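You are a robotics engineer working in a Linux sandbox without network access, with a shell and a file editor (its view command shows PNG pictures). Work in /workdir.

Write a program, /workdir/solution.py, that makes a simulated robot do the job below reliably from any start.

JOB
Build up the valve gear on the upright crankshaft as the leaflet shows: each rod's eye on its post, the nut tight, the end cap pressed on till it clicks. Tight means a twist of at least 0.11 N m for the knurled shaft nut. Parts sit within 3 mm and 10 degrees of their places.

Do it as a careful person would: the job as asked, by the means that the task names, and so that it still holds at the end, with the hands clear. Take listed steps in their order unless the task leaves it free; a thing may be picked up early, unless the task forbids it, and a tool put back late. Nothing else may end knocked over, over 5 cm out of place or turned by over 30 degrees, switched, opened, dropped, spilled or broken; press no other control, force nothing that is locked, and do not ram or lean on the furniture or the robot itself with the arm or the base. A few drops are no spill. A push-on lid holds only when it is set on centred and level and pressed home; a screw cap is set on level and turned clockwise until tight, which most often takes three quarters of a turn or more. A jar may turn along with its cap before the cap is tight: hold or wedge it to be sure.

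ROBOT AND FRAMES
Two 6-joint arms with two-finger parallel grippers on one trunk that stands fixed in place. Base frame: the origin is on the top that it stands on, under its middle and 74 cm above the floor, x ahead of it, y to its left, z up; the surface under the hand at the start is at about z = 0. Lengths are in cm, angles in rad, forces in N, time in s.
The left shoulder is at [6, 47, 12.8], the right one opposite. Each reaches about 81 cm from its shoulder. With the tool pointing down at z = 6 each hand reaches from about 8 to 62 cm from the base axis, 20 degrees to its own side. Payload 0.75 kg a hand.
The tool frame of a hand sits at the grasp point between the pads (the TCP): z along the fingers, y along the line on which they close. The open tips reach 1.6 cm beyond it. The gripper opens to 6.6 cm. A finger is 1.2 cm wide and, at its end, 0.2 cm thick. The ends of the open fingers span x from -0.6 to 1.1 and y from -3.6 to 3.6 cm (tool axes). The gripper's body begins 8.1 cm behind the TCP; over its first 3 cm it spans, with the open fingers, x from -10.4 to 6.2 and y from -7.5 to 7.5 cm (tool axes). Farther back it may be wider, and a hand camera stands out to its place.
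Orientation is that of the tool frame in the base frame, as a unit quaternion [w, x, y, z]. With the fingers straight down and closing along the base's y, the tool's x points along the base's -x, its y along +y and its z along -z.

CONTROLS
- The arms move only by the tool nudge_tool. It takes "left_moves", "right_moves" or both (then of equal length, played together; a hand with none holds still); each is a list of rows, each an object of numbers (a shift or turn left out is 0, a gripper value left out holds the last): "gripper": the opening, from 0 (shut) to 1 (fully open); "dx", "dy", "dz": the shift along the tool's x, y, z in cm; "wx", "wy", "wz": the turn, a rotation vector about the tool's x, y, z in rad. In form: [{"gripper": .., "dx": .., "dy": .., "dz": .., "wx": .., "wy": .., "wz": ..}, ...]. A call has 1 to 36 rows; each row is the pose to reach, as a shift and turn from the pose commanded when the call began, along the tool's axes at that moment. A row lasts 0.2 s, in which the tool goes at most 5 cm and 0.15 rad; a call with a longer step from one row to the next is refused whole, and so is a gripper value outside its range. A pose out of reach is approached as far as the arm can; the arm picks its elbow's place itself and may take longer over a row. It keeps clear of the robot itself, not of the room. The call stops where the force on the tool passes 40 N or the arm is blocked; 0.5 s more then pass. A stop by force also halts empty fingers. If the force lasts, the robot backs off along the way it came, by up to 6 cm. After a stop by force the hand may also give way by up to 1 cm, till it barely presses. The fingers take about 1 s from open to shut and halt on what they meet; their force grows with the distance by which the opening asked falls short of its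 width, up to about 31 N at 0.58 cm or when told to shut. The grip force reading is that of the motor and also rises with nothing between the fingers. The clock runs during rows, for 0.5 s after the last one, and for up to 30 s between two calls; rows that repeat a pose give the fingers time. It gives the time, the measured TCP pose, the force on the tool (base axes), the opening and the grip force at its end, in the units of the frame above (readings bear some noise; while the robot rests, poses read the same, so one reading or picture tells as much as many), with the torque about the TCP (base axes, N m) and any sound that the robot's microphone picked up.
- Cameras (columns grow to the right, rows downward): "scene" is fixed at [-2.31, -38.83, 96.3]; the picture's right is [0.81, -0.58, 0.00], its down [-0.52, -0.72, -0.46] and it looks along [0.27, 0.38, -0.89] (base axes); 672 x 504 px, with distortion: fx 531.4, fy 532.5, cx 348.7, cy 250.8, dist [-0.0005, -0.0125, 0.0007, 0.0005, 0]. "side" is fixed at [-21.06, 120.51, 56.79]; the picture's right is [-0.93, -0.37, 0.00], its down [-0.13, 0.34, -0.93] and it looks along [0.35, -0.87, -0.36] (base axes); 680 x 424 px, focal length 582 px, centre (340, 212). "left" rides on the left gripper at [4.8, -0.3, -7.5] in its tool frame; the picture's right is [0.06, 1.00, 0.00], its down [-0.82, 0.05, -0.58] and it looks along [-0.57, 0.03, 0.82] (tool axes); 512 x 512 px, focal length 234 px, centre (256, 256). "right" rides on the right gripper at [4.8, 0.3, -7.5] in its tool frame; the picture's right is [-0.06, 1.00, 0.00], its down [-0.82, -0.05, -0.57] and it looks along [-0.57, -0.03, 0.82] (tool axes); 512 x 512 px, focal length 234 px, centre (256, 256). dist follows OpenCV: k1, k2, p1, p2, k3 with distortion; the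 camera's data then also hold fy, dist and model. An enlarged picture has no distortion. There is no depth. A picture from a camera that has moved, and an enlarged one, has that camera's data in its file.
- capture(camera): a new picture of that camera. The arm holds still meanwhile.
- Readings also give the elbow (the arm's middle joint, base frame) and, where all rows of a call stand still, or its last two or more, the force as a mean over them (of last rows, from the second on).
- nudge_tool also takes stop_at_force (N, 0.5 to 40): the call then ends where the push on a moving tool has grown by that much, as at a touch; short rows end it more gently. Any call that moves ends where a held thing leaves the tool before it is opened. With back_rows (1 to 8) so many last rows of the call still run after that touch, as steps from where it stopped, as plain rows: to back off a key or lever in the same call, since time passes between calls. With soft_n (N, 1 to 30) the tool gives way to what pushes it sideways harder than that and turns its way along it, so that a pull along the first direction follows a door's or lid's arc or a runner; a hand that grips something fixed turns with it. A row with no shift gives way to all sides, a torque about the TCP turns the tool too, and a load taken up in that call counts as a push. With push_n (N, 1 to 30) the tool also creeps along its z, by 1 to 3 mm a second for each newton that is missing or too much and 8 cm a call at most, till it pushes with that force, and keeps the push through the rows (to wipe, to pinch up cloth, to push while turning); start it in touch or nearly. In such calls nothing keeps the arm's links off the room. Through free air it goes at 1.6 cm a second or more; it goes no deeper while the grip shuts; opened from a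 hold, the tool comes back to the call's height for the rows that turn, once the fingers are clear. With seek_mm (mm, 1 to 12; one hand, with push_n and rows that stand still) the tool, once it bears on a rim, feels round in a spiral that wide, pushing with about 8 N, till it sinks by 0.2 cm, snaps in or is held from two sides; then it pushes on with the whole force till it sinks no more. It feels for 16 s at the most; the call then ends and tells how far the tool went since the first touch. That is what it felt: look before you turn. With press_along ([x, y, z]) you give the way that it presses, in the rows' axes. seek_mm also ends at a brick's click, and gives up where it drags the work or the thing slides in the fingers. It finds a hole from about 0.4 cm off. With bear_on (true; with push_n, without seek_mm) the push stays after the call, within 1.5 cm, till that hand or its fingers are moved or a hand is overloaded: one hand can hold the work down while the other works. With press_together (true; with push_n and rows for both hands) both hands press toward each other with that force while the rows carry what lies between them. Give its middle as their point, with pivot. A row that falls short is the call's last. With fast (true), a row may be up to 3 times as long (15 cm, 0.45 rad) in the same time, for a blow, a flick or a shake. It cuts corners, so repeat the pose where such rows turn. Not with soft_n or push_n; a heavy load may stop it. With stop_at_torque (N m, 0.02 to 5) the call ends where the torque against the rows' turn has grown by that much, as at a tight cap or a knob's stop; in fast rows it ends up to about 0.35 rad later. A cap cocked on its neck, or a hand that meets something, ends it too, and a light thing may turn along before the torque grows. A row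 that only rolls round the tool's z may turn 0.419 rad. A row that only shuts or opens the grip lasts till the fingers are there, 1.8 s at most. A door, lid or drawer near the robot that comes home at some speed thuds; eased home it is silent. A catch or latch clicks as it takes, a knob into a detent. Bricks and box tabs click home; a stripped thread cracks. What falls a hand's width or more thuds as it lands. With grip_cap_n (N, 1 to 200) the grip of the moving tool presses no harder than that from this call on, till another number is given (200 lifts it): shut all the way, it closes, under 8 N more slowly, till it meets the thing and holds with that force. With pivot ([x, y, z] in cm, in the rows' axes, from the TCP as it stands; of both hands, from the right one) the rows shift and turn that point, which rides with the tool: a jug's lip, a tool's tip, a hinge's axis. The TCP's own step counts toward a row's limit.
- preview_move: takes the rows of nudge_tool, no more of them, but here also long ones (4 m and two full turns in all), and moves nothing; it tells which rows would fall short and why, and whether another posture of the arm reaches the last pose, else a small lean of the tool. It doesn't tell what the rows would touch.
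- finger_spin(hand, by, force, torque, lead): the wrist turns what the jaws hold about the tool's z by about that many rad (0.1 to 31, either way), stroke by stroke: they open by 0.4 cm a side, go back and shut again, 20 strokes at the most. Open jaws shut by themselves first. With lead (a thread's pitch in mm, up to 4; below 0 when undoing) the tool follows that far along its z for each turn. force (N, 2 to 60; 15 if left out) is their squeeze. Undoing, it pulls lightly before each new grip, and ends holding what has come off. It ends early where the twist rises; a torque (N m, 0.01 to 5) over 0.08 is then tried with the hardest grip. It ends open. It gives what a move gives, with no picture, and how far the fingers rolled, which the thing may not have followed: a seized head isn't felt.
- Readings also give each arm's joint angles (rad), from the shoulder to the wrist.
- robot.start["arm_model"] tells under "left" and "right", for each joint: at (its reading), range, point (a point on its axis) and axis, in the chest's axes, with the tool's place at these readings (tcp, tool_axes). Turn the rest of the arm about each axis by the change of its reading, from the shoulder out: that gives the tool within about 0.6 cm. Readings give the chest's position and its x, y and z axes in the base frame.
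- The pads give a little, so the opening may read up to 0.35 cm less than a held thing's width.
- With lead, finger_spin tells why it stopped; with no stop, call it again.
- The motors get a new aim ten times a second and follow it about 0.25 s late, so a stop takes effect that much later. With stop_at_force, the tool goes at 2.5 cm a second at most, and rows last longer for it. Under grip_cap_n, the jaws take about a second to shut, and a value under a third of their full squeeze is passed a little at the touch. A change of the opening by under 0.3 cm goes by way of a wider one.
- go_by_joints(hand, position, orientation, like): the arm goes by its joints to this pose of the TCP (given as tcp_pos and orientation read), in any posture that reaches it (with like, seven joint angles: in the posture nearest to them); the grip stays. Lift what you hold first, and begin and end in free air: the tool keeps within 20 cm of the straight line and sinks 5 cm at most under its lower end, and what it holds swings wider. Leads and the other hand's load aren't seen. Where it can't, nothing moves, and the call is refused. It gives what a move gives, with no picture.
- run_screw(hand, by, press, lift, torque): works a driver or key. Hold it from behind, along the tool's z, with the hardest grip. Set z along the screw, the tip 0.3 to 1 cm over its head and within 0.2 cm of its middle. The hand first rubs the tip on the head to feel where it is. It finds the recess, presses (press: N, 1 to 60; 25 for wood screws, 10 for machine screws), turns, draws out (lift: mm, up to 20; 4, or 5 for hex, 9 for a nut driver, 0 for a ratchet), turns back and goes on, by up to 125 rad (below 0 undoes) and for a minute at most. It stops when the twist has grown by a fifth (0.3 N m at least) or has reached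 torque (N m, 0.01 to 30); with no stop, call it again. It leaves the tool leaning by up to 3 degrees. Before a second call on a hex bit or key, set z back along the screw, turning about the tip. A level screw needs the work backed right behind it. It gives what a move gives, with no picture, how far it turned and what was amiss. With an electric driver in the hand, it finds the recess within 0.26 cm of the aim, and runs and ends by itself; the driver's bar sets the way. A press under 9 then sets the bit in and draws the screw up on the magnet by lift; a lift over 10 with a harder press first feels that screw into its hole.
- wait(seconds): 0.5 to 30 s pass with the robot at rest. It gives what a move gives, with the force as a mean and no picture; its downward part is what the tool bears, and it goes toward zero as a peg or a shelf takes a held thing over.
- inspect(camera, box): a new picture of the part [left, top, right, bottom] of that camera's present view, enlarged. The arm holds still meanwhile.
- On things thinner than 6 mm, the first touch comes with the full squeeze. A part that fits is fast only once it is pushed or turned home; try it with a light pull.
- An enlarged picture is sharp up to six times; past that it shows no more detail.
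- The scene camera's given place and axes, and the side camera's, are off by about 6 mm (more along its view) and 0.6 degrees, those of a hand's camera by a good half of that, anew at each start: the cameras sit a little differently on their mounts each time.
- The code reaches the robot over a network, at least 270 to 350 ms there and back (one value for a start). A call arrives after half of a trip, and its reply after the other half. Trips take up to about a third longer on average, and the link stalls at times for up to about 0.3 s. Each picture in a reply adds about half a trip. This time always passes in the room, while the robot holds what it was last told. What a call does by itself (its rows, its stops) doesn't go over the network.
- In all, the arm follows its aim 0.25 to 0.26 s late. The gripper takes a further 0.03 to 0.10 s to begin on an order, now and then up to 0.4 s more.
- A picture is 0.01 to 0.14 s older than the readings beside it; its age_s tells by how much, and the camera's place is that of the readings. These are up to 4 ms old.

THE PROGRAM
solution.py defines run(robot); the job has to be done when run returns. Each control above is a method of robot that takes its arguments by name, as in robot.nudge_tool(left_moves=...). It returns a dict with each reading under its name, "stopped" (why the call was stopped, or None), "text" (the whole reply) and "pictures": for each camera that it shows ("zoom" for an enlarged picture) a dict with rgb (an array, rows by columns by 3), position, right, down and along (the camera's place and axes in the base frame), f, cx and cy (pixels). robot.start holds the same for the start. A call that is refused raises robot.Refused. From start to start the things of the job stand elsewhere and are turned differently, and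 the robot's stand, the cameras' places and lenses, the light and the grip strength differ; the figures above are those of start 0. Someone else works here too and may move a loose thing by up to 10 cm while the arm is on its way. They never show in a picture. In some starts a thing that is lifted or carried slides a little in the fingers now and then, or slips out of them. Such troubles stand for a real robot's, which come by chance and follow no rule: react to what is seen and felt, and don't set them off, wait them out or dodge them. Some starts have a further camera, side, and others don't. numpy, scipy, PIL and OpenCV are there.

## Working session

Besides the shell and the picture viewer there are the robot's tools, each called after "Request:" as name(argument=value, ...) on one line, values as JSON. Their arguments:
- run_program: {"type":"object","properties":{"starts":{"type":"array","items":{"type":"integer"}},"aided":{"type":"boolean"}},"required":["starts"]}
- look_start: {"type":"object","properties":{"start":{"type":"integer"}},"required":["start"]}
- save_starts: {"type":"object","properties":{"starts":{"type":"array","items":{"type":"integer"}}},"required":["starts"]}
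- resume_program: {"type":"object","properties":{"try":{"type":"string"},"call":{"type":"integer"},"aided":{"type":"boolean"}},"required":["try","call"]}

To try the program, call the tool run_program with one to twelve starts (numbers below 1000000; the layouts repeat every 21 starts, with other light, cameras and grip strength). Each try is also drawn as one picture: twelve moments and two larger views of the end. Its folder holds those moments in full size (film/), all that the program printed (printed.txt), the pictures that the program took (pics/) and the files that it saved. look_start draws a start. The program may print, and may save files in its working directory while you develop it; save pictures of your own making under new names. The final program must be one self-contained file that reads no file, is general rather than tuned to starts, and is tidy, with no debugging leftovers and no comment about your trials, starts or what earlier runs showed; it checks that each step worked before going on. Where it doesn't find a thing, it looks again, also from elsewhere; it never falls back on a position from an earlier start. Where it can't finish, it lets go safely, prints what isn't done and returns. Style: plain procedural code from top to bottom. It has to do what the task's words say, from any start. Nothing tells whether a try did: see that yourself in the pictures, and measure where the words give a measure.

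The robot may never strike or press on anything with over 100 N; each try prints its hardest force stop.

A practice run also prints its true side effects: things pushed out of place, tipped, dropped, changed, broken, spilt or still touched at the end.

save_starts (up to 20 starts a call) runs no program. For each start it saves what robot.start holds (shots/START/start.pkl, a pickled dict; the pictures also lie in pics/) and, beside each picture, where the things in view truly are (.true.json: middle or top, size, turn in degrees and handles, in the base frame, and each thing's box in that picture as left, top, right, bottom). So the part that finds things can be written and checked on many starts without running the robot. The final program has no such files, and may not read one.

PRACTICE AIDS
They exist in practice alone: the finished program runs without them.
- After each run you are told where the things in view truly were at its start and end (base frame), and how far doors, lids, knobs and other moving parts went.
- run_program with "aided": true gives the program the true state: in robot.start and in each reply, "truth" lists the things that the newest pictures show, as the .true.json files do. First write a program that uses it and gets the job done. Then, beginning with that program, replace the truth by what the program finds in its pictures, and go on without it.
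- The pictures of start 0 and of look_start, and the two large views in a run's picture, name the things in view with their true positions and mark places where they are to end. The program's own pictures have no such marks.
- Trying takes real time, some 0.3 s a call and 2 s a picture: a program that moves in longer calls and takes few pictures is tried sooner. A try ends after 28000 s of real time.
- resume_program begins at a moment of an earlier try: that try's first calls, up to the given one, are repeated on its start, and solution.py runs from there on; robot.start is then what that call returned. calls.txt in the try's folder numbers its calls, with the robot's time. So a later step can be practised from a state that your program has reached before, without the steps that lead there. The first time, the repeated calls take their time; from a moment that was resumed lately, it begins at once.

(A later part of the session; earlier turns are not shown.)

```bash
cd /workdir && cat dev/src/a_geometry.py dev/src/b_arm.py dev/src/c_edges.py
```

```text
from itertools import islice

import numpy as np
import cv2
from numpy.linalg import inv, norm
from scipy import fft, ndimage
from scipy.spatial import cKDTree
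from scipy.spatial.transform import Rotation

HANDS = ("left", "right")
UP, HEAD_DOWN = np.array([0.0, 0.0, 1.0]), np.diag([1.0, -1, -1])
state = {}


class Trouble(Exception):
    """A step that could not be done."""


# ---------------------------------------------------------------- geometry

def turn(vector):
    return cv2.Rodrigues(np.array(vector, float))[0]


def angles(R):
    return Rotation.from_matrix(R).as_rotvec()


def pose(place=(0, 0, 0), R=np.eye(3)):
    T = np.eye(4)
    T[:3, :3], T[:3, 3] = R, place
    return T


def about_z(a):
    c, s = np.cos(a), np.sin(a)
    return np.array([[c, -s, 0], [s, c, 0], [0, 0, 1]])


def about_y(a):
    c, s = np.cos(a), np.sin(a)
    return np.array([[c, 0, s], [0, 1, 0], [-s, 0, c]])


def upright(x, y, z, yaw=0.0):
    return pose((x, y, z), about_z(yaw))


def to_vector(T):
    return np.r_[T[:3, 3], angles(T[:3, :3])]


def to_pose(vector):
    return pose(vector[:3], turn(vector[3:]))


def apply(T, points):
    return np.asarray(points, float) @ T[:3, :3].T + T[:3, 3]


def shifted(T, shift):
    return pose(shift) @ T


def heading(T):
    return np.arctan2(T[1, 0], T[0, 0])


def tilt(T):
    return np.arccos(np.clip(T[2, 2], -1, 1))


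def wrap(a):
    return (a + np.pi) % (2 * np.pi) - np.pi


def between(A, B, t):
    return pose(A[:3, 3] + t * (B[:3, 3] - A[:3, 3]), A[:3, :3] @ turn(t * angles(A[:3, :3].T @ B[:3, :3])))


# ---------------------------------------------------------------- the arms

SIDE = {"left": 1, "right": -1}
SHOULDER = {hand: np.array([6.0, 47.0 * SIDE[hand], 12.8]) for hand in HANDS}
UPPER_ARM, ELBOW_SET, FOREARM, WRIST_TO_TCP = np.hypot(30, 6), np.arctan2(6, 30), 30.0, 19.97
JOINT_LOW = np.array([-2.9, -1.7, 0.45, -1.5, 0.2, -2.93])
JOINT_HIGH = np.array([2.9, 1.1, 2.98, 1.5, 2.08, 2.93])
FRICTION = np.array([1.7, 11, 7.7, 4, 4.7, 4]) / 1000
SAG = np.array([0, 14.4, 7.9, 0, 0, 0]) / 1000
MOUNT = {"left": to_pose([4.78, -0.294, -7.37, -0.4899, -0.4606, 1.4596]),
         "right": to_pose([4.80, 0.297, -7.37, -0.4682, -0.4977, 1.5748])}
TIP = 1.6
PINCH = np.array([0.3, 0, 1.55])
FULL_OPENING = 6.6


def links(hand, q):
    """Tool pose, elbow and wrist at the joint angles q."""
    s = SIDE[hand]
    R = about_z(-s * q[0]) @ about_y(q[1])
    elbow = SHOULDER[hand] + R @ [6, 0, 30]
    R = R @ about_y(q[2])
    wrist = elbow + R[:, 2] * FOREARM
    R = R @ about_z(-s * q[3]) @ about_y(q[4]) @ about_z(-s * q[5])
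    return pose(wrist + R[:, 2] * WRIST_TO_TCP, R), elbow, wrist


def joints(hand, T):
    """Joint angles for a tool pose, with the elbow up; the arm is straight where it falls short."""
    s = SIDE[hand]
    w = T[:3, 3] - T[:3, 2] * WRIST_TO_TCP - SHOULDER[hand]
    waist = np.arctan2(w[1], w[0])
    bend = np.arccos(np.clip((w @ w - UPPER_ARM ** 2 - FOREARM ** 2) / (2 * UPPER_ARM * FOREARM), -1, 1))
    lift = np.arctan2(norm(w[:2]), w[2]) - np.arctan2(FOREARM * np.sin(bend), UPPER_ARM + FOREARM * np.cos(bend))
    M = (about_z(waist) @ about_y(lift + bend)).T @ T[:3, :3]
    return np.array([-s * waist, lift - ELBOW_SET, bend + ELBOW_SET, -s * np.arctan2(M[1, 2], M[0, 2]),
                     np.arccos(np.clip(M[2, 2], -1, 1)), -s * np.arctan2(M[2, 1], -M[2, 0])])


def solve(hand, T):
    """The joint readings at which the tool truly has the pose T, or None if it is out of reach."""
    true = joints(hand, T)
    q = true - state[hand]["errors"][:6]
    if true[2] < ELBOW_SET + 0.1 or (q < JOINT_LOW).any() or (q > JOINT_HIGH).any():
        return None
    return q


def tool_pose(hand, q=None):
    return links(hand, (state[hand]["q"] if q is None else q) + state[hand]["errors"][:6])[0]


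def camera_mount(hand):
    return to_pose(state[hand]["errors"][6:]) @ MOUNT[hand]


def camera_pose(hand, q=None):
    return tool_pose(hand, q) @ camera_mount(hand)


def outward(hand, point):
    way = np.r_[np.asarray(point, float)[:2] - SHOULDER[hand][:2], 0]
    return way / norm(way)


def hand_down(hand, place, yaw, lean=0.0):
    """Fingers down, the camera's side toward yaw, the tips swung away from the shoulder by lean."""
    swing = turn(lean * np.cross(outward(hand, place), UP))
    return pose(place, swing @ about_z(yaw) @ HEAD_DOWN)


def take_readings(reply):
    state["reply"] = reply
    state["clicked"] |= any(sound in str(reply.get("heard")) for sound in ("snap", "click"))
    for hand in HANDS:
        w, x, y, z = reply[hand + "_orientation"]
        T = pose(reply[hand + "_tcp_pos"], Rotation.from_quat([x, y, z, w]).as_matrix())
        state[hand].update(read=T, q=joints(hand, T), width=reply[hand + "_grip_width"])


def begin(robot):
    state.clear()
    state.update(robot=robot, built=0, sightings=[], clutter=np.zeros((0, 2)), loose=[], doubted=[], shunned=[], lost=None,
                 carrier=None, turned=0.0, clicked=False, dice=np.random.default_rng(1))
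    for hand in HANDS:
        state[hand] = {"errors": np.zeros(12), "sag": SAG.copy(), "holds": None, "held": np.eye(4), "adrift": False,
                       "bias": np.zeros(3), "lens": {key: robot.start["pictures"][hand][key] for key in ("f", "cx", "cy")}}
    take_readings(robot.start)
    for hand in HANDS:
        state[hand].update(aim=state[hand]["q"], first=state[hand]["q"])


def relaxed(hand):
    """The aim at which no joint leans against its friction."""
    return state[hand]["q"] - state[hand]["sag"]


def check_stop(hand):
    state[hand]["adrift"] = bool(state["reply"]["stopped"])
    if state[hand]["adrift"]:
        state[hand]["aim"] = relaxed(hand)
        raise Trouble("the %s arm was stopped: %s" % (hand, state["reply"]["stopped"]))


def command(hand, aims, opening=None, **options):
    """Plays joint aims as rows."""
    arm = state[hand]
    while aims:
        batch, aims = aims[:36], aims[36:]
        origin = inv(links(hand, arm["aim"])[0])
        rows = [dict(zip(("dx", "dy", "dz", "wx", "wy", "wz"), to_vector(origin @ links(hand, q)[0]).tolist()))
                for q in batch]
        if opening is not None:
            rows[0]["gripper"] = float(np.clip(opening / FULL_OPENING, 0, 1))
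        reply = state["robot"].nudge_tool(**{hand + "_moves": rows}, **options)
        take_readings(reply)
        arm["aim"] = batch[-1]
        check_stop(hand)


def subdivide(hand, path, speed):
    """Cuts a joint path into steps that one row each can make."""
    out = []
    for a, b in zip(path, path[1:]):
        marks = [links(hand, a + (b - a) * t)[0] for t in np.linspace(0, 1, 9)]
        steps = np.array([to_vector(inv(A) @ B) for A, B in zip(marks, marks[1:])])
        count = int(np.ceil(8 * max(norm(steps[:, :3], axis=1).max() / speed, norm(steps[:, 3:], axis=1).max() / 0.14)))
        out += [a + (b - a) * (i + 1) / max(count, 1) for i in range(max(count, 1))]
    return out


def follow(hand, path, speed=4.5, opening=None, free=True, rest=1, **options):
    """Moves through joint readings; each joint is aimed past its goal by what friction and sag will hold back."""
    arm = state[hand]
    start, last, way, aims = arm["q"], arm["q"], np.zeros(6), [arm["aim"]]
    for q in path:
        moving = abs(q - last) > 0.001
        way, last = np.where(moving, np.sign(q - last), way), np.where(moving, q, last)
        if len(aims) == 1:
            aims.append(relaxed(hand) + way * FRICTION)
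        aims.append(last - arm["sag"] + way * FRICTION)
    command(hand, subdivide(hand, aims, speed) + aims[-1:] * rest, opening, **options)
    if free:
        arm["sag"] = np.clip(arm["sag"] + 0.3 * (abs(last - start) > 0.012) * (arm["q"] - last), SAG - 0.02, SAG + 0.02)


def swing(hand, q):
    """Goes joint by joint to the readings q."""
    arm = state[hand]
    aim = np.clip(q - arm["sag"] + np.sign(q - arm["q"]) * FRICTION, JOINT_LOW - 0.03, JOINT_HIGH + 0.03)
    T = links(hand, aim)[0]
    try:
        take_readings(state["robot"].go_by_joints(hand=hand, position=T[:3, 3].tolist(), like=np.insert(aim, 2, 0).tolist(),
                                                  orientation=np.roll(Rotation.from_matrix(T[:3, :3]).as_quat(), 1).tolist()))
    except state["robot"].Refused as refusal:
        print('REFUSED',refusal)
        follow(hand, [q])
    else:
        arm["aim"] = aim
        check_stop(hand)


def straight(hand, start, goal, step=2.0):
    """Joint readings along the straight way between two tool poses, or None if a part of it is out of reach."""
    change = to_vector(inv(start) @ goal)
    count = int(np.ceil(max(norm(change[:3]) / step, norm(change[3:]) / 0.13, 1)))
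    path = [solve(hand, between(start, goal, (i + 1) / count)) for i in range(count)]
    if any(q is None for q in path) or any(abs(a[5] - b[5]) > 1 for a, b in zip(path, path[1:])):
        return None
    return path


def slide(hand, goal, speed=2.0, **options):
    path = straight(hand, tool_pose(hand), goal, speed * 0.7)
    if path is None:
        raise Trouble("a place is out of reach")
    follow(hand, path, speed, **options)


def trimmed(hand, goal, held):
    """Joint readings that bring what rides on the tool to the place and heading of goal, by shoulder and wrist alone."""
    def miss(q):
        T = tool_pose(hand, q) @ held
        return np.r_[(T - goal)[:3, 3], wrap(heading(T) - heading(goal))]

    q, free = state[hand]["q"].copy(), [1, 3, 4, 5]
    for _ in range(3):
        J = np.array([(miss(q + 1e-5 * np.eye(6)[i]) - miss(q)) / 1e-5 for i in free]).T
        q[free] -= np.linalg.solve(J, miss(q))
    return q


def home_in(hand, goal, held, across, height, yaw, tries=6):
    """Corrects, joint by joint, what is off by more than these tolerances; a joint that sticks is aimed farther."""
    more, tolerance = np.zeros(6), np.array([1, height / 42, 1, across / 21, across / 21, yaw])
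    for _ in range(tries):
        now = state[hand]["q"]
        miss = trimmed(hand, goal, held) - now
        miss[abs(miss) < tolerance] = 0
        if not miss.any():
            break
        more = np.where(more * miss > 0, more, 0)
        follow(hand, [now + miss + more], 1.0, free=False)
        more += 0.004 * np.sign(miss) * (abs(state[hand]["q"] - now) < 0.5 * abs(miss))


def roll(hand, by, step=0.4, **options):
    """Turns the tool about its z, clockwise from above, as far as the wrist allows; returns how far."""
    arm, sign = state[hand], -SIDE[hand]
    before = arm["q"][5]
    by = sign * (np.clip(arm["aim"][5] + sign * by, JOINT_LOW[5] + 0.05, JOINT_HIGH[5] - 0.05) - arm["aim"][5])
    rows = [{"wz": float(a)} for a in np.linspace(0, by, int(abs(by) / step) + 2)[1:]]
    take_readings(state["robot"].nudge_tool(**{hand + "_moves": rows}, **options))
    arm["aim"] = arm["aim"] + sign * by * np.eye(6)[5]
    check_stop(hand)
    return sign * (arm["q"][5] - before)


def twist(hand):
    return -state[hand]["read"][:3, 2] @ state["reply"][hand + "_torque"]


def grip(hand, opening, rows=2, **options):
    command(hand, [relaxed(hand)] * rows, opening, **options)

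# ---------------------------------------------------------------- fitting shapes to pictures
# A model is a dict. Its "solids" are upright prisms (outline, bottom, top, which edges show),
# the outline a disc or a convex polygon. Its "marks" are further rings and lines.
# If it has a "tipped" pose, all of these are given in that frame.

def disc(x, y, r):
    return np.array([x, y, r], float)


def box(x0, x1, y0, y1):
    return np.array([[x0, y0], [x1, y0], [x1, y1], [x0, y1]], float)


def ring(x, y, r, z, step, start=0.0, end=2 * np.pi):
    n = max(10, int(r * (end - start) / step))
    a = start + (np.arange(n) + 0.5) / n * (end - start)
    c, s = np.cos(a), np.sin(a)
    return np.stack([x + r * c, y + r * s, np.full(n, z)], 1), np.stack([-s, c, np.zeros(n)], 1)


def line(a, b, step):
    a, b = np.array(a, float), np.array(b, float)
    n = max(2, int(norm(b - a) / step))
    return a + np.outer((np.arange(n) + 0.5) / n, b - a), np.tile((b - a) / norm(b - a), (n, 1))


def outline(shape, low, high, which, eye, step):
    """Points and directions on the top, bottom and side edges of a prism, seen from eye."""
    out = []
    if shape.ndim == 1:
        x, y, r = shape
        a = np.arctan2(eye[1] - y, eye[0] - x)
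        half = np.arccos(min(r / max(np.hypot(eye[0] - x, eye[1] - y), 1e-6), 1))
        if "t" in which:
            out.append(ring(x, y, r, high, step))
        if half > 0.1 and "b" in which:
            out.append(ring(x, y, r, low, step, *((a - half, a + half) if eye[2] > low else ())))
        if half > 0.1 and "s" in which:
            for b in (a - half, a + half):
                out.append(line([x + r * np.cos(b), y + r * np.sin(b), low],
                                [x + r * np.cos(b), y + r * np.sin(b), high], 2 * step))
        return out
    ends = np.roll(shape, -1, 0)
    front = (ends - shape)[:, 1] * (eye[0] - shape[:, 0]) > (ends - shape)[:, 0] * (eye[1] - shape[:, 1])
    for a, b, near, turning in zip(shape, ends, front, front != np.roll(front, 1)):
        if "t" in which:
            out.append(line([*a, high], [*b, high], 1.5 * step))
        if "b" in which and near:
            out.append(line([*a, low], [*b, low], 1.5 * step))
        if "s" in which and turning:
            out.append(line([*a, low], [*a, high], 2 * step))
    return out


def hidden(points, eye, solids):
    out = np.zeros(len(points), bool)
    ray = eye - points
    rise = np.where(abs(ray[:, 2]) < 1e-6, 1e-6, ray[:, 2])
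    for shape, low, high, _ in solids:
        a, b = (low + 0.01 - points[:, 2]) / rise, (high - 0.01 - points[:, 2]) / rise
        enter, leave = np.maximum(np.minimum(a, b), 0), np.minimum(np.maximum(a, b), 1)
        if shape.ndim == 1:
            e = points[:, :2] - shape[:2]
            t = np.clip(-(e * ray[:, :2]).sum(1) / ((ray[:, :2] ** 2).sum(1) + 1e-9), enter, leave)
            out |= (enter < leave) & (norm(e + t[:, None] * ray[:, :2], axis=1) < shape[2] - 0.012)
        else:
            side = np.roll(shape, -1, 0) - shape
            normal = side[:, ::-1] * [1, -1] / norm(side, axis=1)[:, None]
            speed = ray[:, :2] @ normal.T
            t = -(points[:, :2] @ normal.T - (shape * normal).sum(1) + 0.012) / np.where(abs(speed) < 1e-9, 1e-9, speed)
            out |= (np.maximum(enter, np.where(speed < 0, t, 0).max(1))
                    < np.minimum(leave, np.where(speed >= 0, t, 1).min(1)))
    return out


def edges(model, eye, step):
    """Points and directions on the edges of a model that can be seen from eye."""
    own = model.get("tipped", np.eye(4))
    eye = apply(inv(own), eye)
    pieces = [piece for solid in model["solids"] for piece in outline(*solid, eye, step)]
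    for mark in model["marks"]:
        pieces.append(ring(*mark[:4], step, *mark[4:]) if np.ndim(mark[0]) == 0 else line(*mark, step))
    points, ways = np.vstack([p for p, _ in pieces]), np.vstack([w for _, w in pieces])
    seen = ~hidden(points, eye, model["solids"])
    return apply(own, points[seen]), ways[seen] @ own[:3, :3].T


def given_pose(picture):
    u, _, v = np.linalg.svd(np.array([picture["right"], picture["down"], picture["along"]], float).T)
    return pose(picture["position"], u @ v)


def pixels(picture, points):
    """Column and row of points given in the camera's frame."""
    flat = points[..., :2] / np.maximum(points[..., 2:], 0.1)
    return flat * [picture["f"], picture.get("fy", picture["f"])] + [picture["cx"] - 0.5, picture["cy"] - 0.5]


def inside(picture, at, margin=3):
    rows, columns = picture["rgb"].shape[:2]
    return (at > margin).all(-1) & (at[..., 0] < columns - 1 - margin) & (at[..., 1] < rows - 1 - margin)


def tones(picture, blur):
    if ("tones", blur) not in picture:
        picture["tones", blur] = cv2.GaussianBlur(picture["rgb"].astype(np.float32) + 25, (0, 0), blur)
    return picture["tones", blur]


def tones_at(picture, points, blur):
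    at = pixels(picture, points).astype(np.float32)
    return cv2.remap(tones(picture, blur), at, None, cv2.INTER_LINEAR, borderMode=cv2.BORDER_REPLICATE)


def crossings(picture, model, T, reach, step, blur, covered):
    """Where, and how strongly, the picture has edges across each edge point of the model at pose T."""
    points, ways = edges(model, inv(T)[:3, 3], step)
    seen = apply(T, points)
    at = pixels(picture, seen)
    along = pixels(picture, apply(T, points + 0.01 * ways)) - at
    length = norm(along, axis=1)
    use = inside(picture, at) & (length * seen[:, 2] / picture["f"] > 0.002) & (seen[:, 2] > 1)
    if covered is not None:
        use &= ~covered(seen)
    if not use.any():
        return None
    points, at, along = points[use], at[use], along[use] / length[use, None]
    across = along[:, ::-1] * [-1, 1]
    s = np.arange(-reach - 1, reach + 1.01, 0.5 if reach <= 5 else 1.0)
    profile = 0
    for k in (-2 * blur, 0, 2 * blur):
        grid = ((at + k * along)[:, None] + s[:, None] * across[:, None]).astype(np.float32)
        profile = profile + cv2.remap(tones(picture, blur), grid, None, cv2.INTER_CUBIC, borderMode=cv2.BORDER_REPLICATE)
    profile = profile / profile.mean(1, keepdims=True)
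    slope = norm(profile[:, 2:] - profile[:, :-2], axis=2) / (s[2] - s[0]) * blur / 1.21
    a, b, c = slope[:, :-2], slope[:, 1:-1], slope[:, 2:]
    peak = (b > a) & (b >= c)
    where = s[2:-2] + (s[1] - s[0]) * 0.5 * (a - c) / np.minimum(a - 2 * b + c, -1e-9) * peak
    b = b * peak
    strength = b * b / (b * b + 0.03 ** 2) * (0.3 + b / (b.max(1, keepdims=True) + 1e-9)) / 1.3
    return points, at, across, where, strength


def nearest_edge(where, strength, now, spread):
    weight = strength * np.exp(-0.5 * ((where - now[:, None]) / spread) ** 2)
    total = weight.sum(1)
    return (weight * where).sum(1) / (total + 1e-12), total / (total + 0.15)


def fit(pictures, model, T, reach=8, step=0.1, prior=(3, 3, 3, 0.3, 0.3, 0.3), covered=None, finest=0.8):
    """Refines the pose T of a model in a camera's frame; prior is how far it may be off, in its own axes.
    Returns the pose, the share of edges that were found and the pose's covariance."""
    back, stiffness, spread = inv(T), 1 / np.square(prior), reach / 1.5
    while True:
        coarse = 2 if spread >= 3 else 1
        found = [(p, crossings(p, model, T, int(np.ceil(max(3, 2.5 * spread))), step * coarse, 0.7 * coarse, covered))
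                 for p in pictures]
        found = [(p, *c) for p, c in found if c is not None]
        if not found:
            return T, 0.0, np.diag(1 / stiffness)
        for _ in range(4):
            H, pull, weights = np.diag(stiffness), -stiffness * to_vector(back @ T), []
            for picture, points, at, across, where, strength in found:
                seen = apply(T, points)
                now = ((pixels(picture, seen) - at) * across).sum(1)
                edge, weight = nearest_edge(where, strength, now, spread)
                a = np.c_[across, -(across * seen[:, :2]).sum(1) / seen[:, 2]] * (picture["f"] / seen[:, 2:]) @ T[:3, :3]
                J = np.c_[a, np.cross(points, a)]
                H = H + J.T @ (J * weight[:, None]) / (2 * spread) ** 2
                pull = pull + J.T @ (weight * (edge - now)) / (2 * spread) ** 2
                weights.append(weight)
            T = T @ to_pose(np.linalg.solve(H, pull))
        if spread <= finest:
            return T, np.concatenate(weights).mean(), inv(H)
        spread = max(finest, spread / 1.6)


def edge_field(view):
    """A field whose size tells how clear an edge is and whose phase is twice the direction across it."""
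    view = np.log(view)
    slope = (cv2.Sobel(view, -1, 1, 0) + 1j * cv2.Sobel(view, -1, 0, 1)) / 8
    field = (slope * slope).mean(2)
    return (field / (abs(field) + 0.025 ** 2)).astype(np.complex64)


def plan_view(picture, camera, centre, size, cell, covered=None):
    """The picture's edge field as seen from above, laid on the level plane through centre."""
    ticks = (np.arange(size) - size // 2) * cell
    seen = apply(inv(camera), np.stack([*np.meshgrid(ticks, ticks), np.zeros((size, size))], -1) + centre)
    shrink = picture["f"] * cell / norm(camera[:3, 3] - centre)
    field = edge_field(tones_at(picture, seen, round(max(0.7, 0.4 * shrink), 1))) * inside(picture, pixels(picture, seen), 2)
    if covered is not None:
        marked = abs(field) > 0.12
        field[marked] *= ~covered(seen[marked])
    return field


def smooth_spectrum(field, cells):
    rows, columns = (fft.fftfreq(n).astype(np.float32) ** 2 for n in field.shape)
    return fft.fft2(field) * np.exp(-20 * cells ** 2 * (rows[:, None] + columns))


def match_map(spectrum, model, camera, centre, place, cell):
    """For each shift of the model from place, the share of its edges that the plan view has."""
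    size, eye = len(spectrum), camera[:3, 3]
    points, ways = edges(model, apply(inv(place), eye), 1.5 * cell)
    flat = []
    for p in (apply(place, points), apply(place, points + 0.01 * ways)):
        p = eye + (p - eye) * (centre[2] - eye[2]) / (p[:, 2:] - eye[2]) - centre
        flat.append((p[:, 0] + 1j * p[:, 1]) / cell)
    along = flat[1] - flat[0]
    use = abs(along) > 0.003 / cell
    stamp = np.zeros((size, size), np.complex64)
    np.add.at(stamp, (np.rint(flat[0].imag[use]).astype(int) % size, np.rint(flat[0].real[use]).astype(int) % size),
              -(along[use] / abs(along[use])) ** 2)
    return fft.ifft2(spectrum * np.conj(fft.fft2(stamp))).real / max(use.sum(), 1)
```

```bash
cd /workdir && cat dev/src/d_models.py dev/src/e_travel.py
```

```text
# ---------------------------------------------------------------- the stand and the parts
# The stand's frame lies on the table under the shaft, x toward the back post, y toward the left post.
# A part's frame lies under its bore, with the bore's flat toward -x, like the shaft's; a rod's eye is at +x.

SHAFT_RADIUS, SHAFT_FLAT, SHAFT_FOOT, SHOULDER_TOP, STUD_RADIUS, STUD_TOP = 0.595, 0.457, 8.0, 17.1, 0.388, 19.65
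POSTS = {"left": (0, 7.6, 9.4), "right": (0, -7.6, 10.6), "back": (6.2, 0, 12.9)}
PLATE_TOP, PIN_LENGTH = 1.3, 1.2
LEAFLET_LEAN = 0.49
BORE, BORE_FLAT, THROW = 0.624, 0.486, 0.4
PLATE = {"solids": [(box(-4.78, 7.75, -9.46, 9.46), 0, PLATE_TOP, "t"), (disc(0, 0, 1.95), PLATE_TOP, 2.1, "b")], "marks": []}


def flat_ring(radius, flat, z):
    half = np.arccos(flat / radius)
    width = radius * np.sin(half)
    return [(0, 0, radius, z, np.pi + half, 3 * np.pi - half), ((-flat, -width, z), (-flat, width, z))]


def bare_stand():
    half = np.arccos(SHAFT_FLAT / SHAFT_RADIUS)
    a = np.pi + np.linspace(half, 2 * np.pi - half, 30)
    solids = [PLATE["solids"][0], (disc(0, 0, 2.3), PLATE_TOP, 7.7, ""),
              (SHAFT_RADIUS * np.c_[np.cos(a), np.sin(a)], SHAFT_FOOT, SHOULDER_TOP, "s"),
              (disc(0, 0, STUD_RADIUS), SHOULDER_TOP, STUD_TOP - 0.1, "s")]
    marks = flat_ring(SHAFT_RADIUS, SHAFT_FLAT, SHOULDER_TOP) + [(0, 0, 0.3, STUD_TOP)]
    for x, y, top in POSTS.values():
        solids += [(disc(x, y, 0.54), PLATE_TOP, top, "ts"), (disc(x, y, 0.242), top, top + PIN_LENGTH - 0.11, "s")]
        marks.append((x, y, 0.123, top + PIN_LENGTH))
    return {"solids": solids, "marks": marks}


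def part(solids, marks, *, height, width, tips, radius, rings, colours, face=0.87, centre=(0, 0), keyed=False, length=0,
         even=True, lead=0.0, least=0.55):
    """width: between the fingers; tips: the fingertips' height; centre: where they grip; radius: the outline round it;
    rings: a height and the circles there by which it is spotted; face: the radius at which its colour shows;
    even: whether its outline is the same at any turn;
    lead: its head start over parts that look like a piece of it; least: the share of its edges that a fit must find."""
    return {"solids": solids, "marks": marks, "height": height, "width": width, "tips": tips, "radius": radius,
            "rings": rings, "colours": colours.split(), "face": face, "centre": np.array(centre, float), "keyed": keyed,
            "length": length, "even": even, "lead": lead, "least": least, "over": 0}


def sheave(x, y, colours):
    return part([(disc(x, y, 1.75), 0, 0.2, "t"), (disc(x, y, 1.4), 0.2, 1.2, "tbs")], flat_ring(BORE, BORE_FLAT, 1.2),
                height=1.2, width=2.8, tips=0.45, radius=1.75, rings=(1.2, 1.4), colours=colours, centre=(x, y), keyed=True,
                even=False)


def rod(length, colours):
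    shank = np.array([[1.7, -0.575], [length - 0.5, -0.343], [length - 0.5, 0.343], [1.7, 0.575]])
    solids = [(disc(0, 0, 1.8), 0, 0.9, "t"), (disc(length, 0, 0.64), 0, 0.9, "t"), (shank, 0.1, 0.8, "t"),
              (box(-0.77, 0.77, 1.5, 2.37), 0.1, 0.86, "t"), (box(-0.77, 0.77, -2.37, -1.5), 0.1, 0.86, "t")]
    return part(solids, [(0, 0, 1.42, 0.9), (length, 0, 0.288, 0.9)], height=0.9, width=1.05, tips=0.2, radius=length - 2.2,
                rings=(0.9, 1.8, 1.42), colours=colours, centre=(3.0, 0), keyed=True, length=length, even=False)


PARTS = {
    "bush": part([(disc(0, 0, 0.95), 0, 0.95, ""), (disc(0, 0, 1.3), 0.95, 1.16, "t"), (disc(0, 0, 1.26), 1.16, 1.2, "t")],
                 [(0, 0, 0.62, 1.2)], height=1.2, width=2.6, tips=0.5, radius=1.3, rings=(1.2, 1.28, 0.62), colours="gold glare"),
    "bright sheave": sheave(0, THROW, "grey glare"),
    "black sheave": sheave(0, -THROW, "dark grey"),
    "brass sheave": sheave(THROW, 0, "gold glare"),
    "bronze rod": rod(7.2, "gold glare"),
    "green rod": rod(5.8, "green"),
    "collar": part([(disc(0, 0, 1.975), 0, 0.2, "t"), (disc(0, 0, 1.11), 0.2, 1.06, "tbs"), (disc(0, 0, 1.07), 1.06, 1.1, "t")],
                   [(0, 0, BORE, 1.1)], height=1.1, width=2.2, tips=0.42, radius=2.0, rings=(0.2, 1.975),
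                   colours="grey dark glare", lead=0.12),
    "flywheel": part([(disc(0, 0, 2.83), 0, 1.4, "t")], flat_ring(BORE, BORE_FLAT, 1.4) + [(0, 0, 2.255, 1.4), (0, 0, 1.107, 1.4)],
                     height=1.4, width=5.7, tips=0.45, radius=2.85, rings=(1.4, 2.83, 2.255), colours="green", face=1.7,
                     keyed=True, lead=0.2),
    "coupling": part([(disc(0, 0, 1.5), 0, 1.0, "ts")],
                     flat_ring(BORE, BORE_FLAT, 1.0) + [(0, 1.225, 0.162, 1.0), (0, -1.225, 0.162, 1.0)],
                     height=1.0, width=3.0, tips=0.3, radius=1.5, rings=(1.0, 1.5, 0.62), colours="dark grey", keyed=True,
                     even=False),
    "nut": part([(disc(0, 0, 1.122), 0, 1.2, "t")], [(0, 0, 0.43, 1.2)], height=1.2, width=2.25, tips=0.4, radius=1.15,
                rings=(1.2, 1.11, 0.43), colours="gold glare", face=0.75, least=0.4),
    "cap": part([(disc(0, 0, 0.81), 0, 0.7, "ts"), (disc(0, 0, 0.72), 0.7, 1.15, "")], [(0, 0, 0.658, 1.3)], height=1.6,
                width=1.6, tips=0.25, radius=0.8, rings=(0.8, 0.8), colours="gold glare", face=0.45, lead=-0.05),
}
SHEAVES = ("bright sheave", "brass sheave", "black sheave")

# The leaflet's steps: each part and its pose on the stand.
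STEPS = [("bush", upright(0, 0, 8.0)),
         ("bright sheave", upright(0, 0, 9.2)),
         ("bronze rod", upright(0, THROW, 9.4, np.pi / 2)),
         ("black sheave", upright(0, 0, 10.4)),
         ("bronze rod", upright(0, -THROW, 10.6, -np.pi / 2)),
         ("collar", upright(0, 0, 11.6)),
         ("brass sheave", upright(0, 0, 12.7)),
         ("green rod", upright(THROW, 0, 12.9)),
         ("collar", upright(0, 0, 13.9)),
         ("flywheel", upright(0, 0, 15.0)),
         ("coupling", upright(0, 0, 16.4)),
         ("nut", upright(0, 0, 17.45)),
         ("cap", upright(0, 0, 18.85))]


def around(centre, radius, low=0.0, high=0.0):
    points = np.c_[np.cos(np.arange(10) * np.pi / 5), np.sin(np.arange(10) * np.pi / 5), np.zeros(10)] * radius + centre
    return np.vstack([points + UP * low, points + UP * high])


def tipped(name, over):
    """A model of a round part that has fallen over by that angle, its top toward -x."""
    model, R = PARTS[name], about_y(-over)
    (x, y, radius), low, high, _ = max(model["solids"], key=lambda solid: solid[0][2])
    heights = np.vstack([around((*shape[:2], 0), shape[2], *ends) for shape, *ends, _ in model["solids"]]) @ R[2]
    waist = R @ (x, y, (low + high) / 2)
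    return {**model, "solids": [(*solid[:3], "tbs") for solid in model["solids"]], "marks": [(0, 0, BORE, 0)] * (over > 3),
            "tipped": pose((-waist[0], -waist[1], -heights.min()), R), "over": over, "height": np.ptp(heights),
            "width": 2 * radius, "tips": max(waist[2] - heights.min() - 0.6, 0.2), "centre": np.zeros(2), "keyed": False,
            "face": model["face"] if over > 3 else 0.2, "even": over > 3 and model["even"], "least": 0.4}


for kind, lying in {"bush": 1.22, **dict.fromkeys(SHEAVES, 1.91), "coupling": 1.57, "nut": 1.57, "cap": 1.57}.items():
    PARTS["lying " + kind] = tipped(kind, lying)
for kind in ("bush", *SHEAVES, "collar"):
    PARTS["upturned " + kind] = tipped(kind, np.pi)


def postures(name):
    """The names of a part's models: upright, and fallen over."""
    return [other for other in (name, "lying " + name, "upturned " + name) if other in PARTS]


def outline_points(name, T):
    model = PARTS[name]
    if model["length"]:
        return apply(T, np.vstack([around((0, 0, 0), 2.4, 0, 0.9), around((model["length"], 0, 0), 0.7, 0, 0.9)]))
    return apply(T, around((*model["centre"], 0), model["radius"], 0, model["height"]))


def gap_to_part(name, T, points):
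    """How far points on the table (x, y) lie outside a part's outline."""
    model = PARTS[name]
    x, y = apply(inv(T), np.c_[points, np.zeros(len(points))]).T[:2]
    if model["length"]:
        return np.minimum(np.hypot(x, y) - 2.5, np.hypot(x - np.clip(x, 0, model["length"]), y) - 0.7)
    return np.hypot(x - model["centre"][0], y - model["centre"][1]) - model["radius"]


def middle(name, T):
    return apply(T, (*PARTS[name]["centre"], 0))


def placed_solids(model, T):
    """A model's solids at an upright pose, with no edges of their own."""
    flat = lambda points: apply(T, np.c_[points, np.zeros(len(points))])[:, :2]
    return [(disc(*flat([shape[:2]])[0], shape[2]) if shape.ndim == 1 else flat(shape), low + T[2, 3], high + T[2, 3], "")
            for shape, low, high, _ in model["solids"]]


def built_stand():
    """The stand, with the parts that are on it hiding what lies behind them."""
    model = bare_stand()
    for name, seat in STEPS[:state["built"]]:
        model["solids"] += placed_solids(PARTS[name], seat)
    return model


def leaflet_edges():
    """The outline of the leaflet's face and of its dark panel; its frame lies under the middle of its foot."""
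    marks = []
    for frame in (box(-21, 21, 0, 29.7), box(-19.5, -8.9, 0.9, 8.0)):
        corners = [(0.3 + s * np.sin(LEAFLET_LEAN), y, 0.3 + s * np.cos(LEAFLET_LEAN)) for y, s in frame]
        marks += list(zip(corners, corners[1:] + corners[:1]))
    return {"solids": [], "marks": marks}


def finger_edges(opening):
    marks = []
    for s in (1, -1):
        front, back = np.array([0.77, s * opening / 2, 1.55]), np.array([-0.155, s * opening / 2, 1.55])
        outer = front + (0, s * 0.395, 0)
        marks += [(front, back), (back, back + (-1.476, s * 0.416, -4)), (outer, outer + (0.6, s * 1.32, -3))]
    return {"solids": [], "marks": marks}


# ---------------------------------------------------------------- keeping clear of things

TRAVEL_HEIGHT = 25.0


def grid(xs, ys, zs):
    return np.stack(np.meshgrid(xs, ys, zs), -1).reshape(-1, 3)


HAND_BODY = np.vstack([grid([-2.2, 0.2, 2.7], np.linspace(-7.5, 7.5, 11), [-8.1, -11]),
                       grid([4.2, 6.2], [-1.5, 0, 1.5], [-6.8, -9.5]),
                       grid([-4, -6, -8.2, -10.4], [-2.6, -0.9, 0.9, 2.6], [-10, -14]),
                       grid([-3.5, 0, 3.5], [-3.5, 0, 3.5], [-14, -17, -20, -23])])


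def finger_points(opening):
    points = grid([-0.4, 0.9], [0, 0.5, 1], [TIP, 0.8, -0.2, -1.5, -3, -4.5, -6, -7.5])
    back = TIP - points[:, 2]
    points[:, 0] += np.sign(points[:, 0]) * 0.1 * back
    points[:, 1] = opening / 2 + 0.1 * back + points[:, 1] * (0.25 + 0.33 * back)
    return np.vstack([points, points * [1, -1, 1]])


def arm_points(hand, q, opening):
    T, elbow, wrist = links(hand, q + state[hand]["errors"][:6])
    forearm = wrist + np.outer(np.linspace(0, 1, 12), elbow - wrist) - 3.5 * UP
    own = [HAND_BODY, finger_points(opening)]
    if state[hand]["holds"]:
        own.append(outline_points(state[hand]["holds"], state[hand]["held"]))
    return np.vstack([apply(T, np.vstack(own)), forearm])


def pillars():
    """Upright cylinders (x, y, radius, bottom, top) round the stand, its rods, and the robot's mast and feet."""
    local = [(0, 0, 0.9, 0, STUD_TOP + 0.6), (0, 0, 3.0, SHAFT_FOOT, SHOULDER_TOP + 0.4), (0, 0, 2.2, 0, SHAFT_FOOT)]
    for x, y, top in POSTS.values():
        local += [(x * k, y * k, 0.9, top - 1 if k < 1 else 0, top + PIN_LENGTH) for k in (0.5, 0.75, 1)]
    local = np.array(local)
    local[:, :2] = apply(state["stand"], np.c_[local[:, :2], local[:, 3]])[:, :2]
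    return np.vstack([local, [(0, 0, 3.0, 0, 100), (0, 0, 5.5, 0, 6), (6, 47, 7.0, 0, 12), (6, -47, 7.0, 0, 12)]])


def clearance(hand, q, opening=FULL_OPENING, floor=None):
    """How far the arm stays from the stand, the mast, the leaflet, the walls and a given height, and its body from the trays."""
    points, around = arm_points(hand, q, opening), pillars()
    beside = np.hypot(points[:, :1] - around[:, 0], points[:, 1:2] - around[:, 1]) - around[:, 2]
    above = np.maximum(points[:, 2:] - around[:, 4], around[:, 3] - points[:, 2:])
    gaps = np.where((beside > 0) & (above > 0), np.hypot(beside, above), np.maximum(beside, above))
    x, y, z = apply(inv(state["leaflet"]), points).T
    leaflet = np.max([z * np.sin(LEAFLET_LEAN) - x * np.cos(LEAFLET_LEAN), -x, abs(y) - 21, z - 26.5], axis=0) - 0.6
    waist, shoulder = q[:2] + state[hand]["errors"][:2]
    elbow_out = 30 * np.sin(-shoulder) * np.sin(waist) + 5.5 * abs(np.cos(waist)) + 2 * abs(np.sin(waist))
    walls = min(points[:, 1].min() + 53, 2 * (8.6 - elbow_out) + 20 * (hand == "left"))
    gap = min(gaps.min(), leaflet.min(), walls, points[:len(HAND_BODY), 2].min() - 1.2)
    return gap if floor is None else min(gap, points[:, 2].min() - floor)


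def effort(a, b):
    return (abs(b - a) * [1.4, 1.4, 1.1, 1, 1, 0.6]).max() + 0.1 * abs(b - a).sum()


def some_posture(hand, start, goal, dice):
    """A random posture with the fingers more or less down, its waist and wrist roll between those of two others."""
    while True:
        waist, roll = (start + (goal - start) * np.clip(dice.uniform(-0.7, 1.7, 6), 0, 1))[[0, 5]]
        way = about_z(-SIDE[hand] * (waist + dice.normal(0, 0.05)))[:, 0]
        place = np.r_[(SHOULDER[hand] + dice.uniform(22, 55) * way)[:2], dice.uniform(9, 32)]
        q = solve(hand, hand_down(hand, place, np.arctan2(-way[1], -way[0]), dice.uniform(-0.4, 0.7)))
        if q is not None:
            return np.r_[q[:5], roll]


def route(hand, start, goal):
    """Postures to go through, joint by joint, so that the arm keeps clear of things; None if there are none."""
    opening, dice = state[hand]["width"], state["dice"]
    room = lambda q: clearance(hand, q, opening, floor=2.5)
    tight = [(q, room(q)) for q in (start, goal)]

    def clear(a, b):
        count = int(effort(a, b) / 0.06) + 2
        for i in sorted(range(1, count + 1), key=lambda i: i * 0.618 % 1):
            q = a + (b - a) * i / count
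            if room(q) < min(2.5, *(gap - 0.2 + 4 * effort(end, q) for end, gap in tight)):
                return False
        return True

    def shortened(path):
        far = next(i for i in range(len(path) - 1, 0, -1) if i == 1 or clear(path[0], path[i]))
        return [path[far]] + (shortened(path[far:]) if far < len(path) - 1 else [])

    if clear(start, goal):
        return [goal]
    vias = sorted((some_posture(hand, start, goal, dice) for _ in range(150)), key=lambda q: effort(start, q) + effort(q, goal))
    for via in vias[:60]:
        if clear(start, via) and clear(via, goal):
            return [via, goal]
    trees = [[start]], [[goal]]
    for attempt in range(1200):
        grown, other, wish = trees[attempt % 2], trees[1 - attempt % 2], some_posture(hand, start, goal, dice)
        branch = min(grown, key=lambda path: effort(path[-1], wish))
        q = branch[-1] + (wish - branch[-1]) * min(1, dice.uniform(0.1, 0.8) / effort(branch[-1], wish))
        if clear(branch[-1], q):
            grown.append(branch + [q])
            meeting = min(other, key=lambda path: effort(path[-1], q))
            if clear(q, meeting[-1]):
                return shortened((branch + [q] + meeting[::-1])[::1 - 2 * (attempt % 2)])
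    return None


def travel(hand, goal):
    path = route(hand, state[hand]["q"], goal)
    if path is None:
        raise Trouble("no clear way for the %s arm" % hand)
    for q in path:
        swing(hand, q)


def park(hand):
    home = hand_down(hand, (40, 37 * SIDE[hand], TRAVEL_HEIGHT), np.pi)
    if norm((tool_pose(hand) - home)[:3, 3]) > 4:
        travel(hand, solve(hand, home))


def make_way(hand):
    park(HANDS[1 - HANDS.index(hand)])
```

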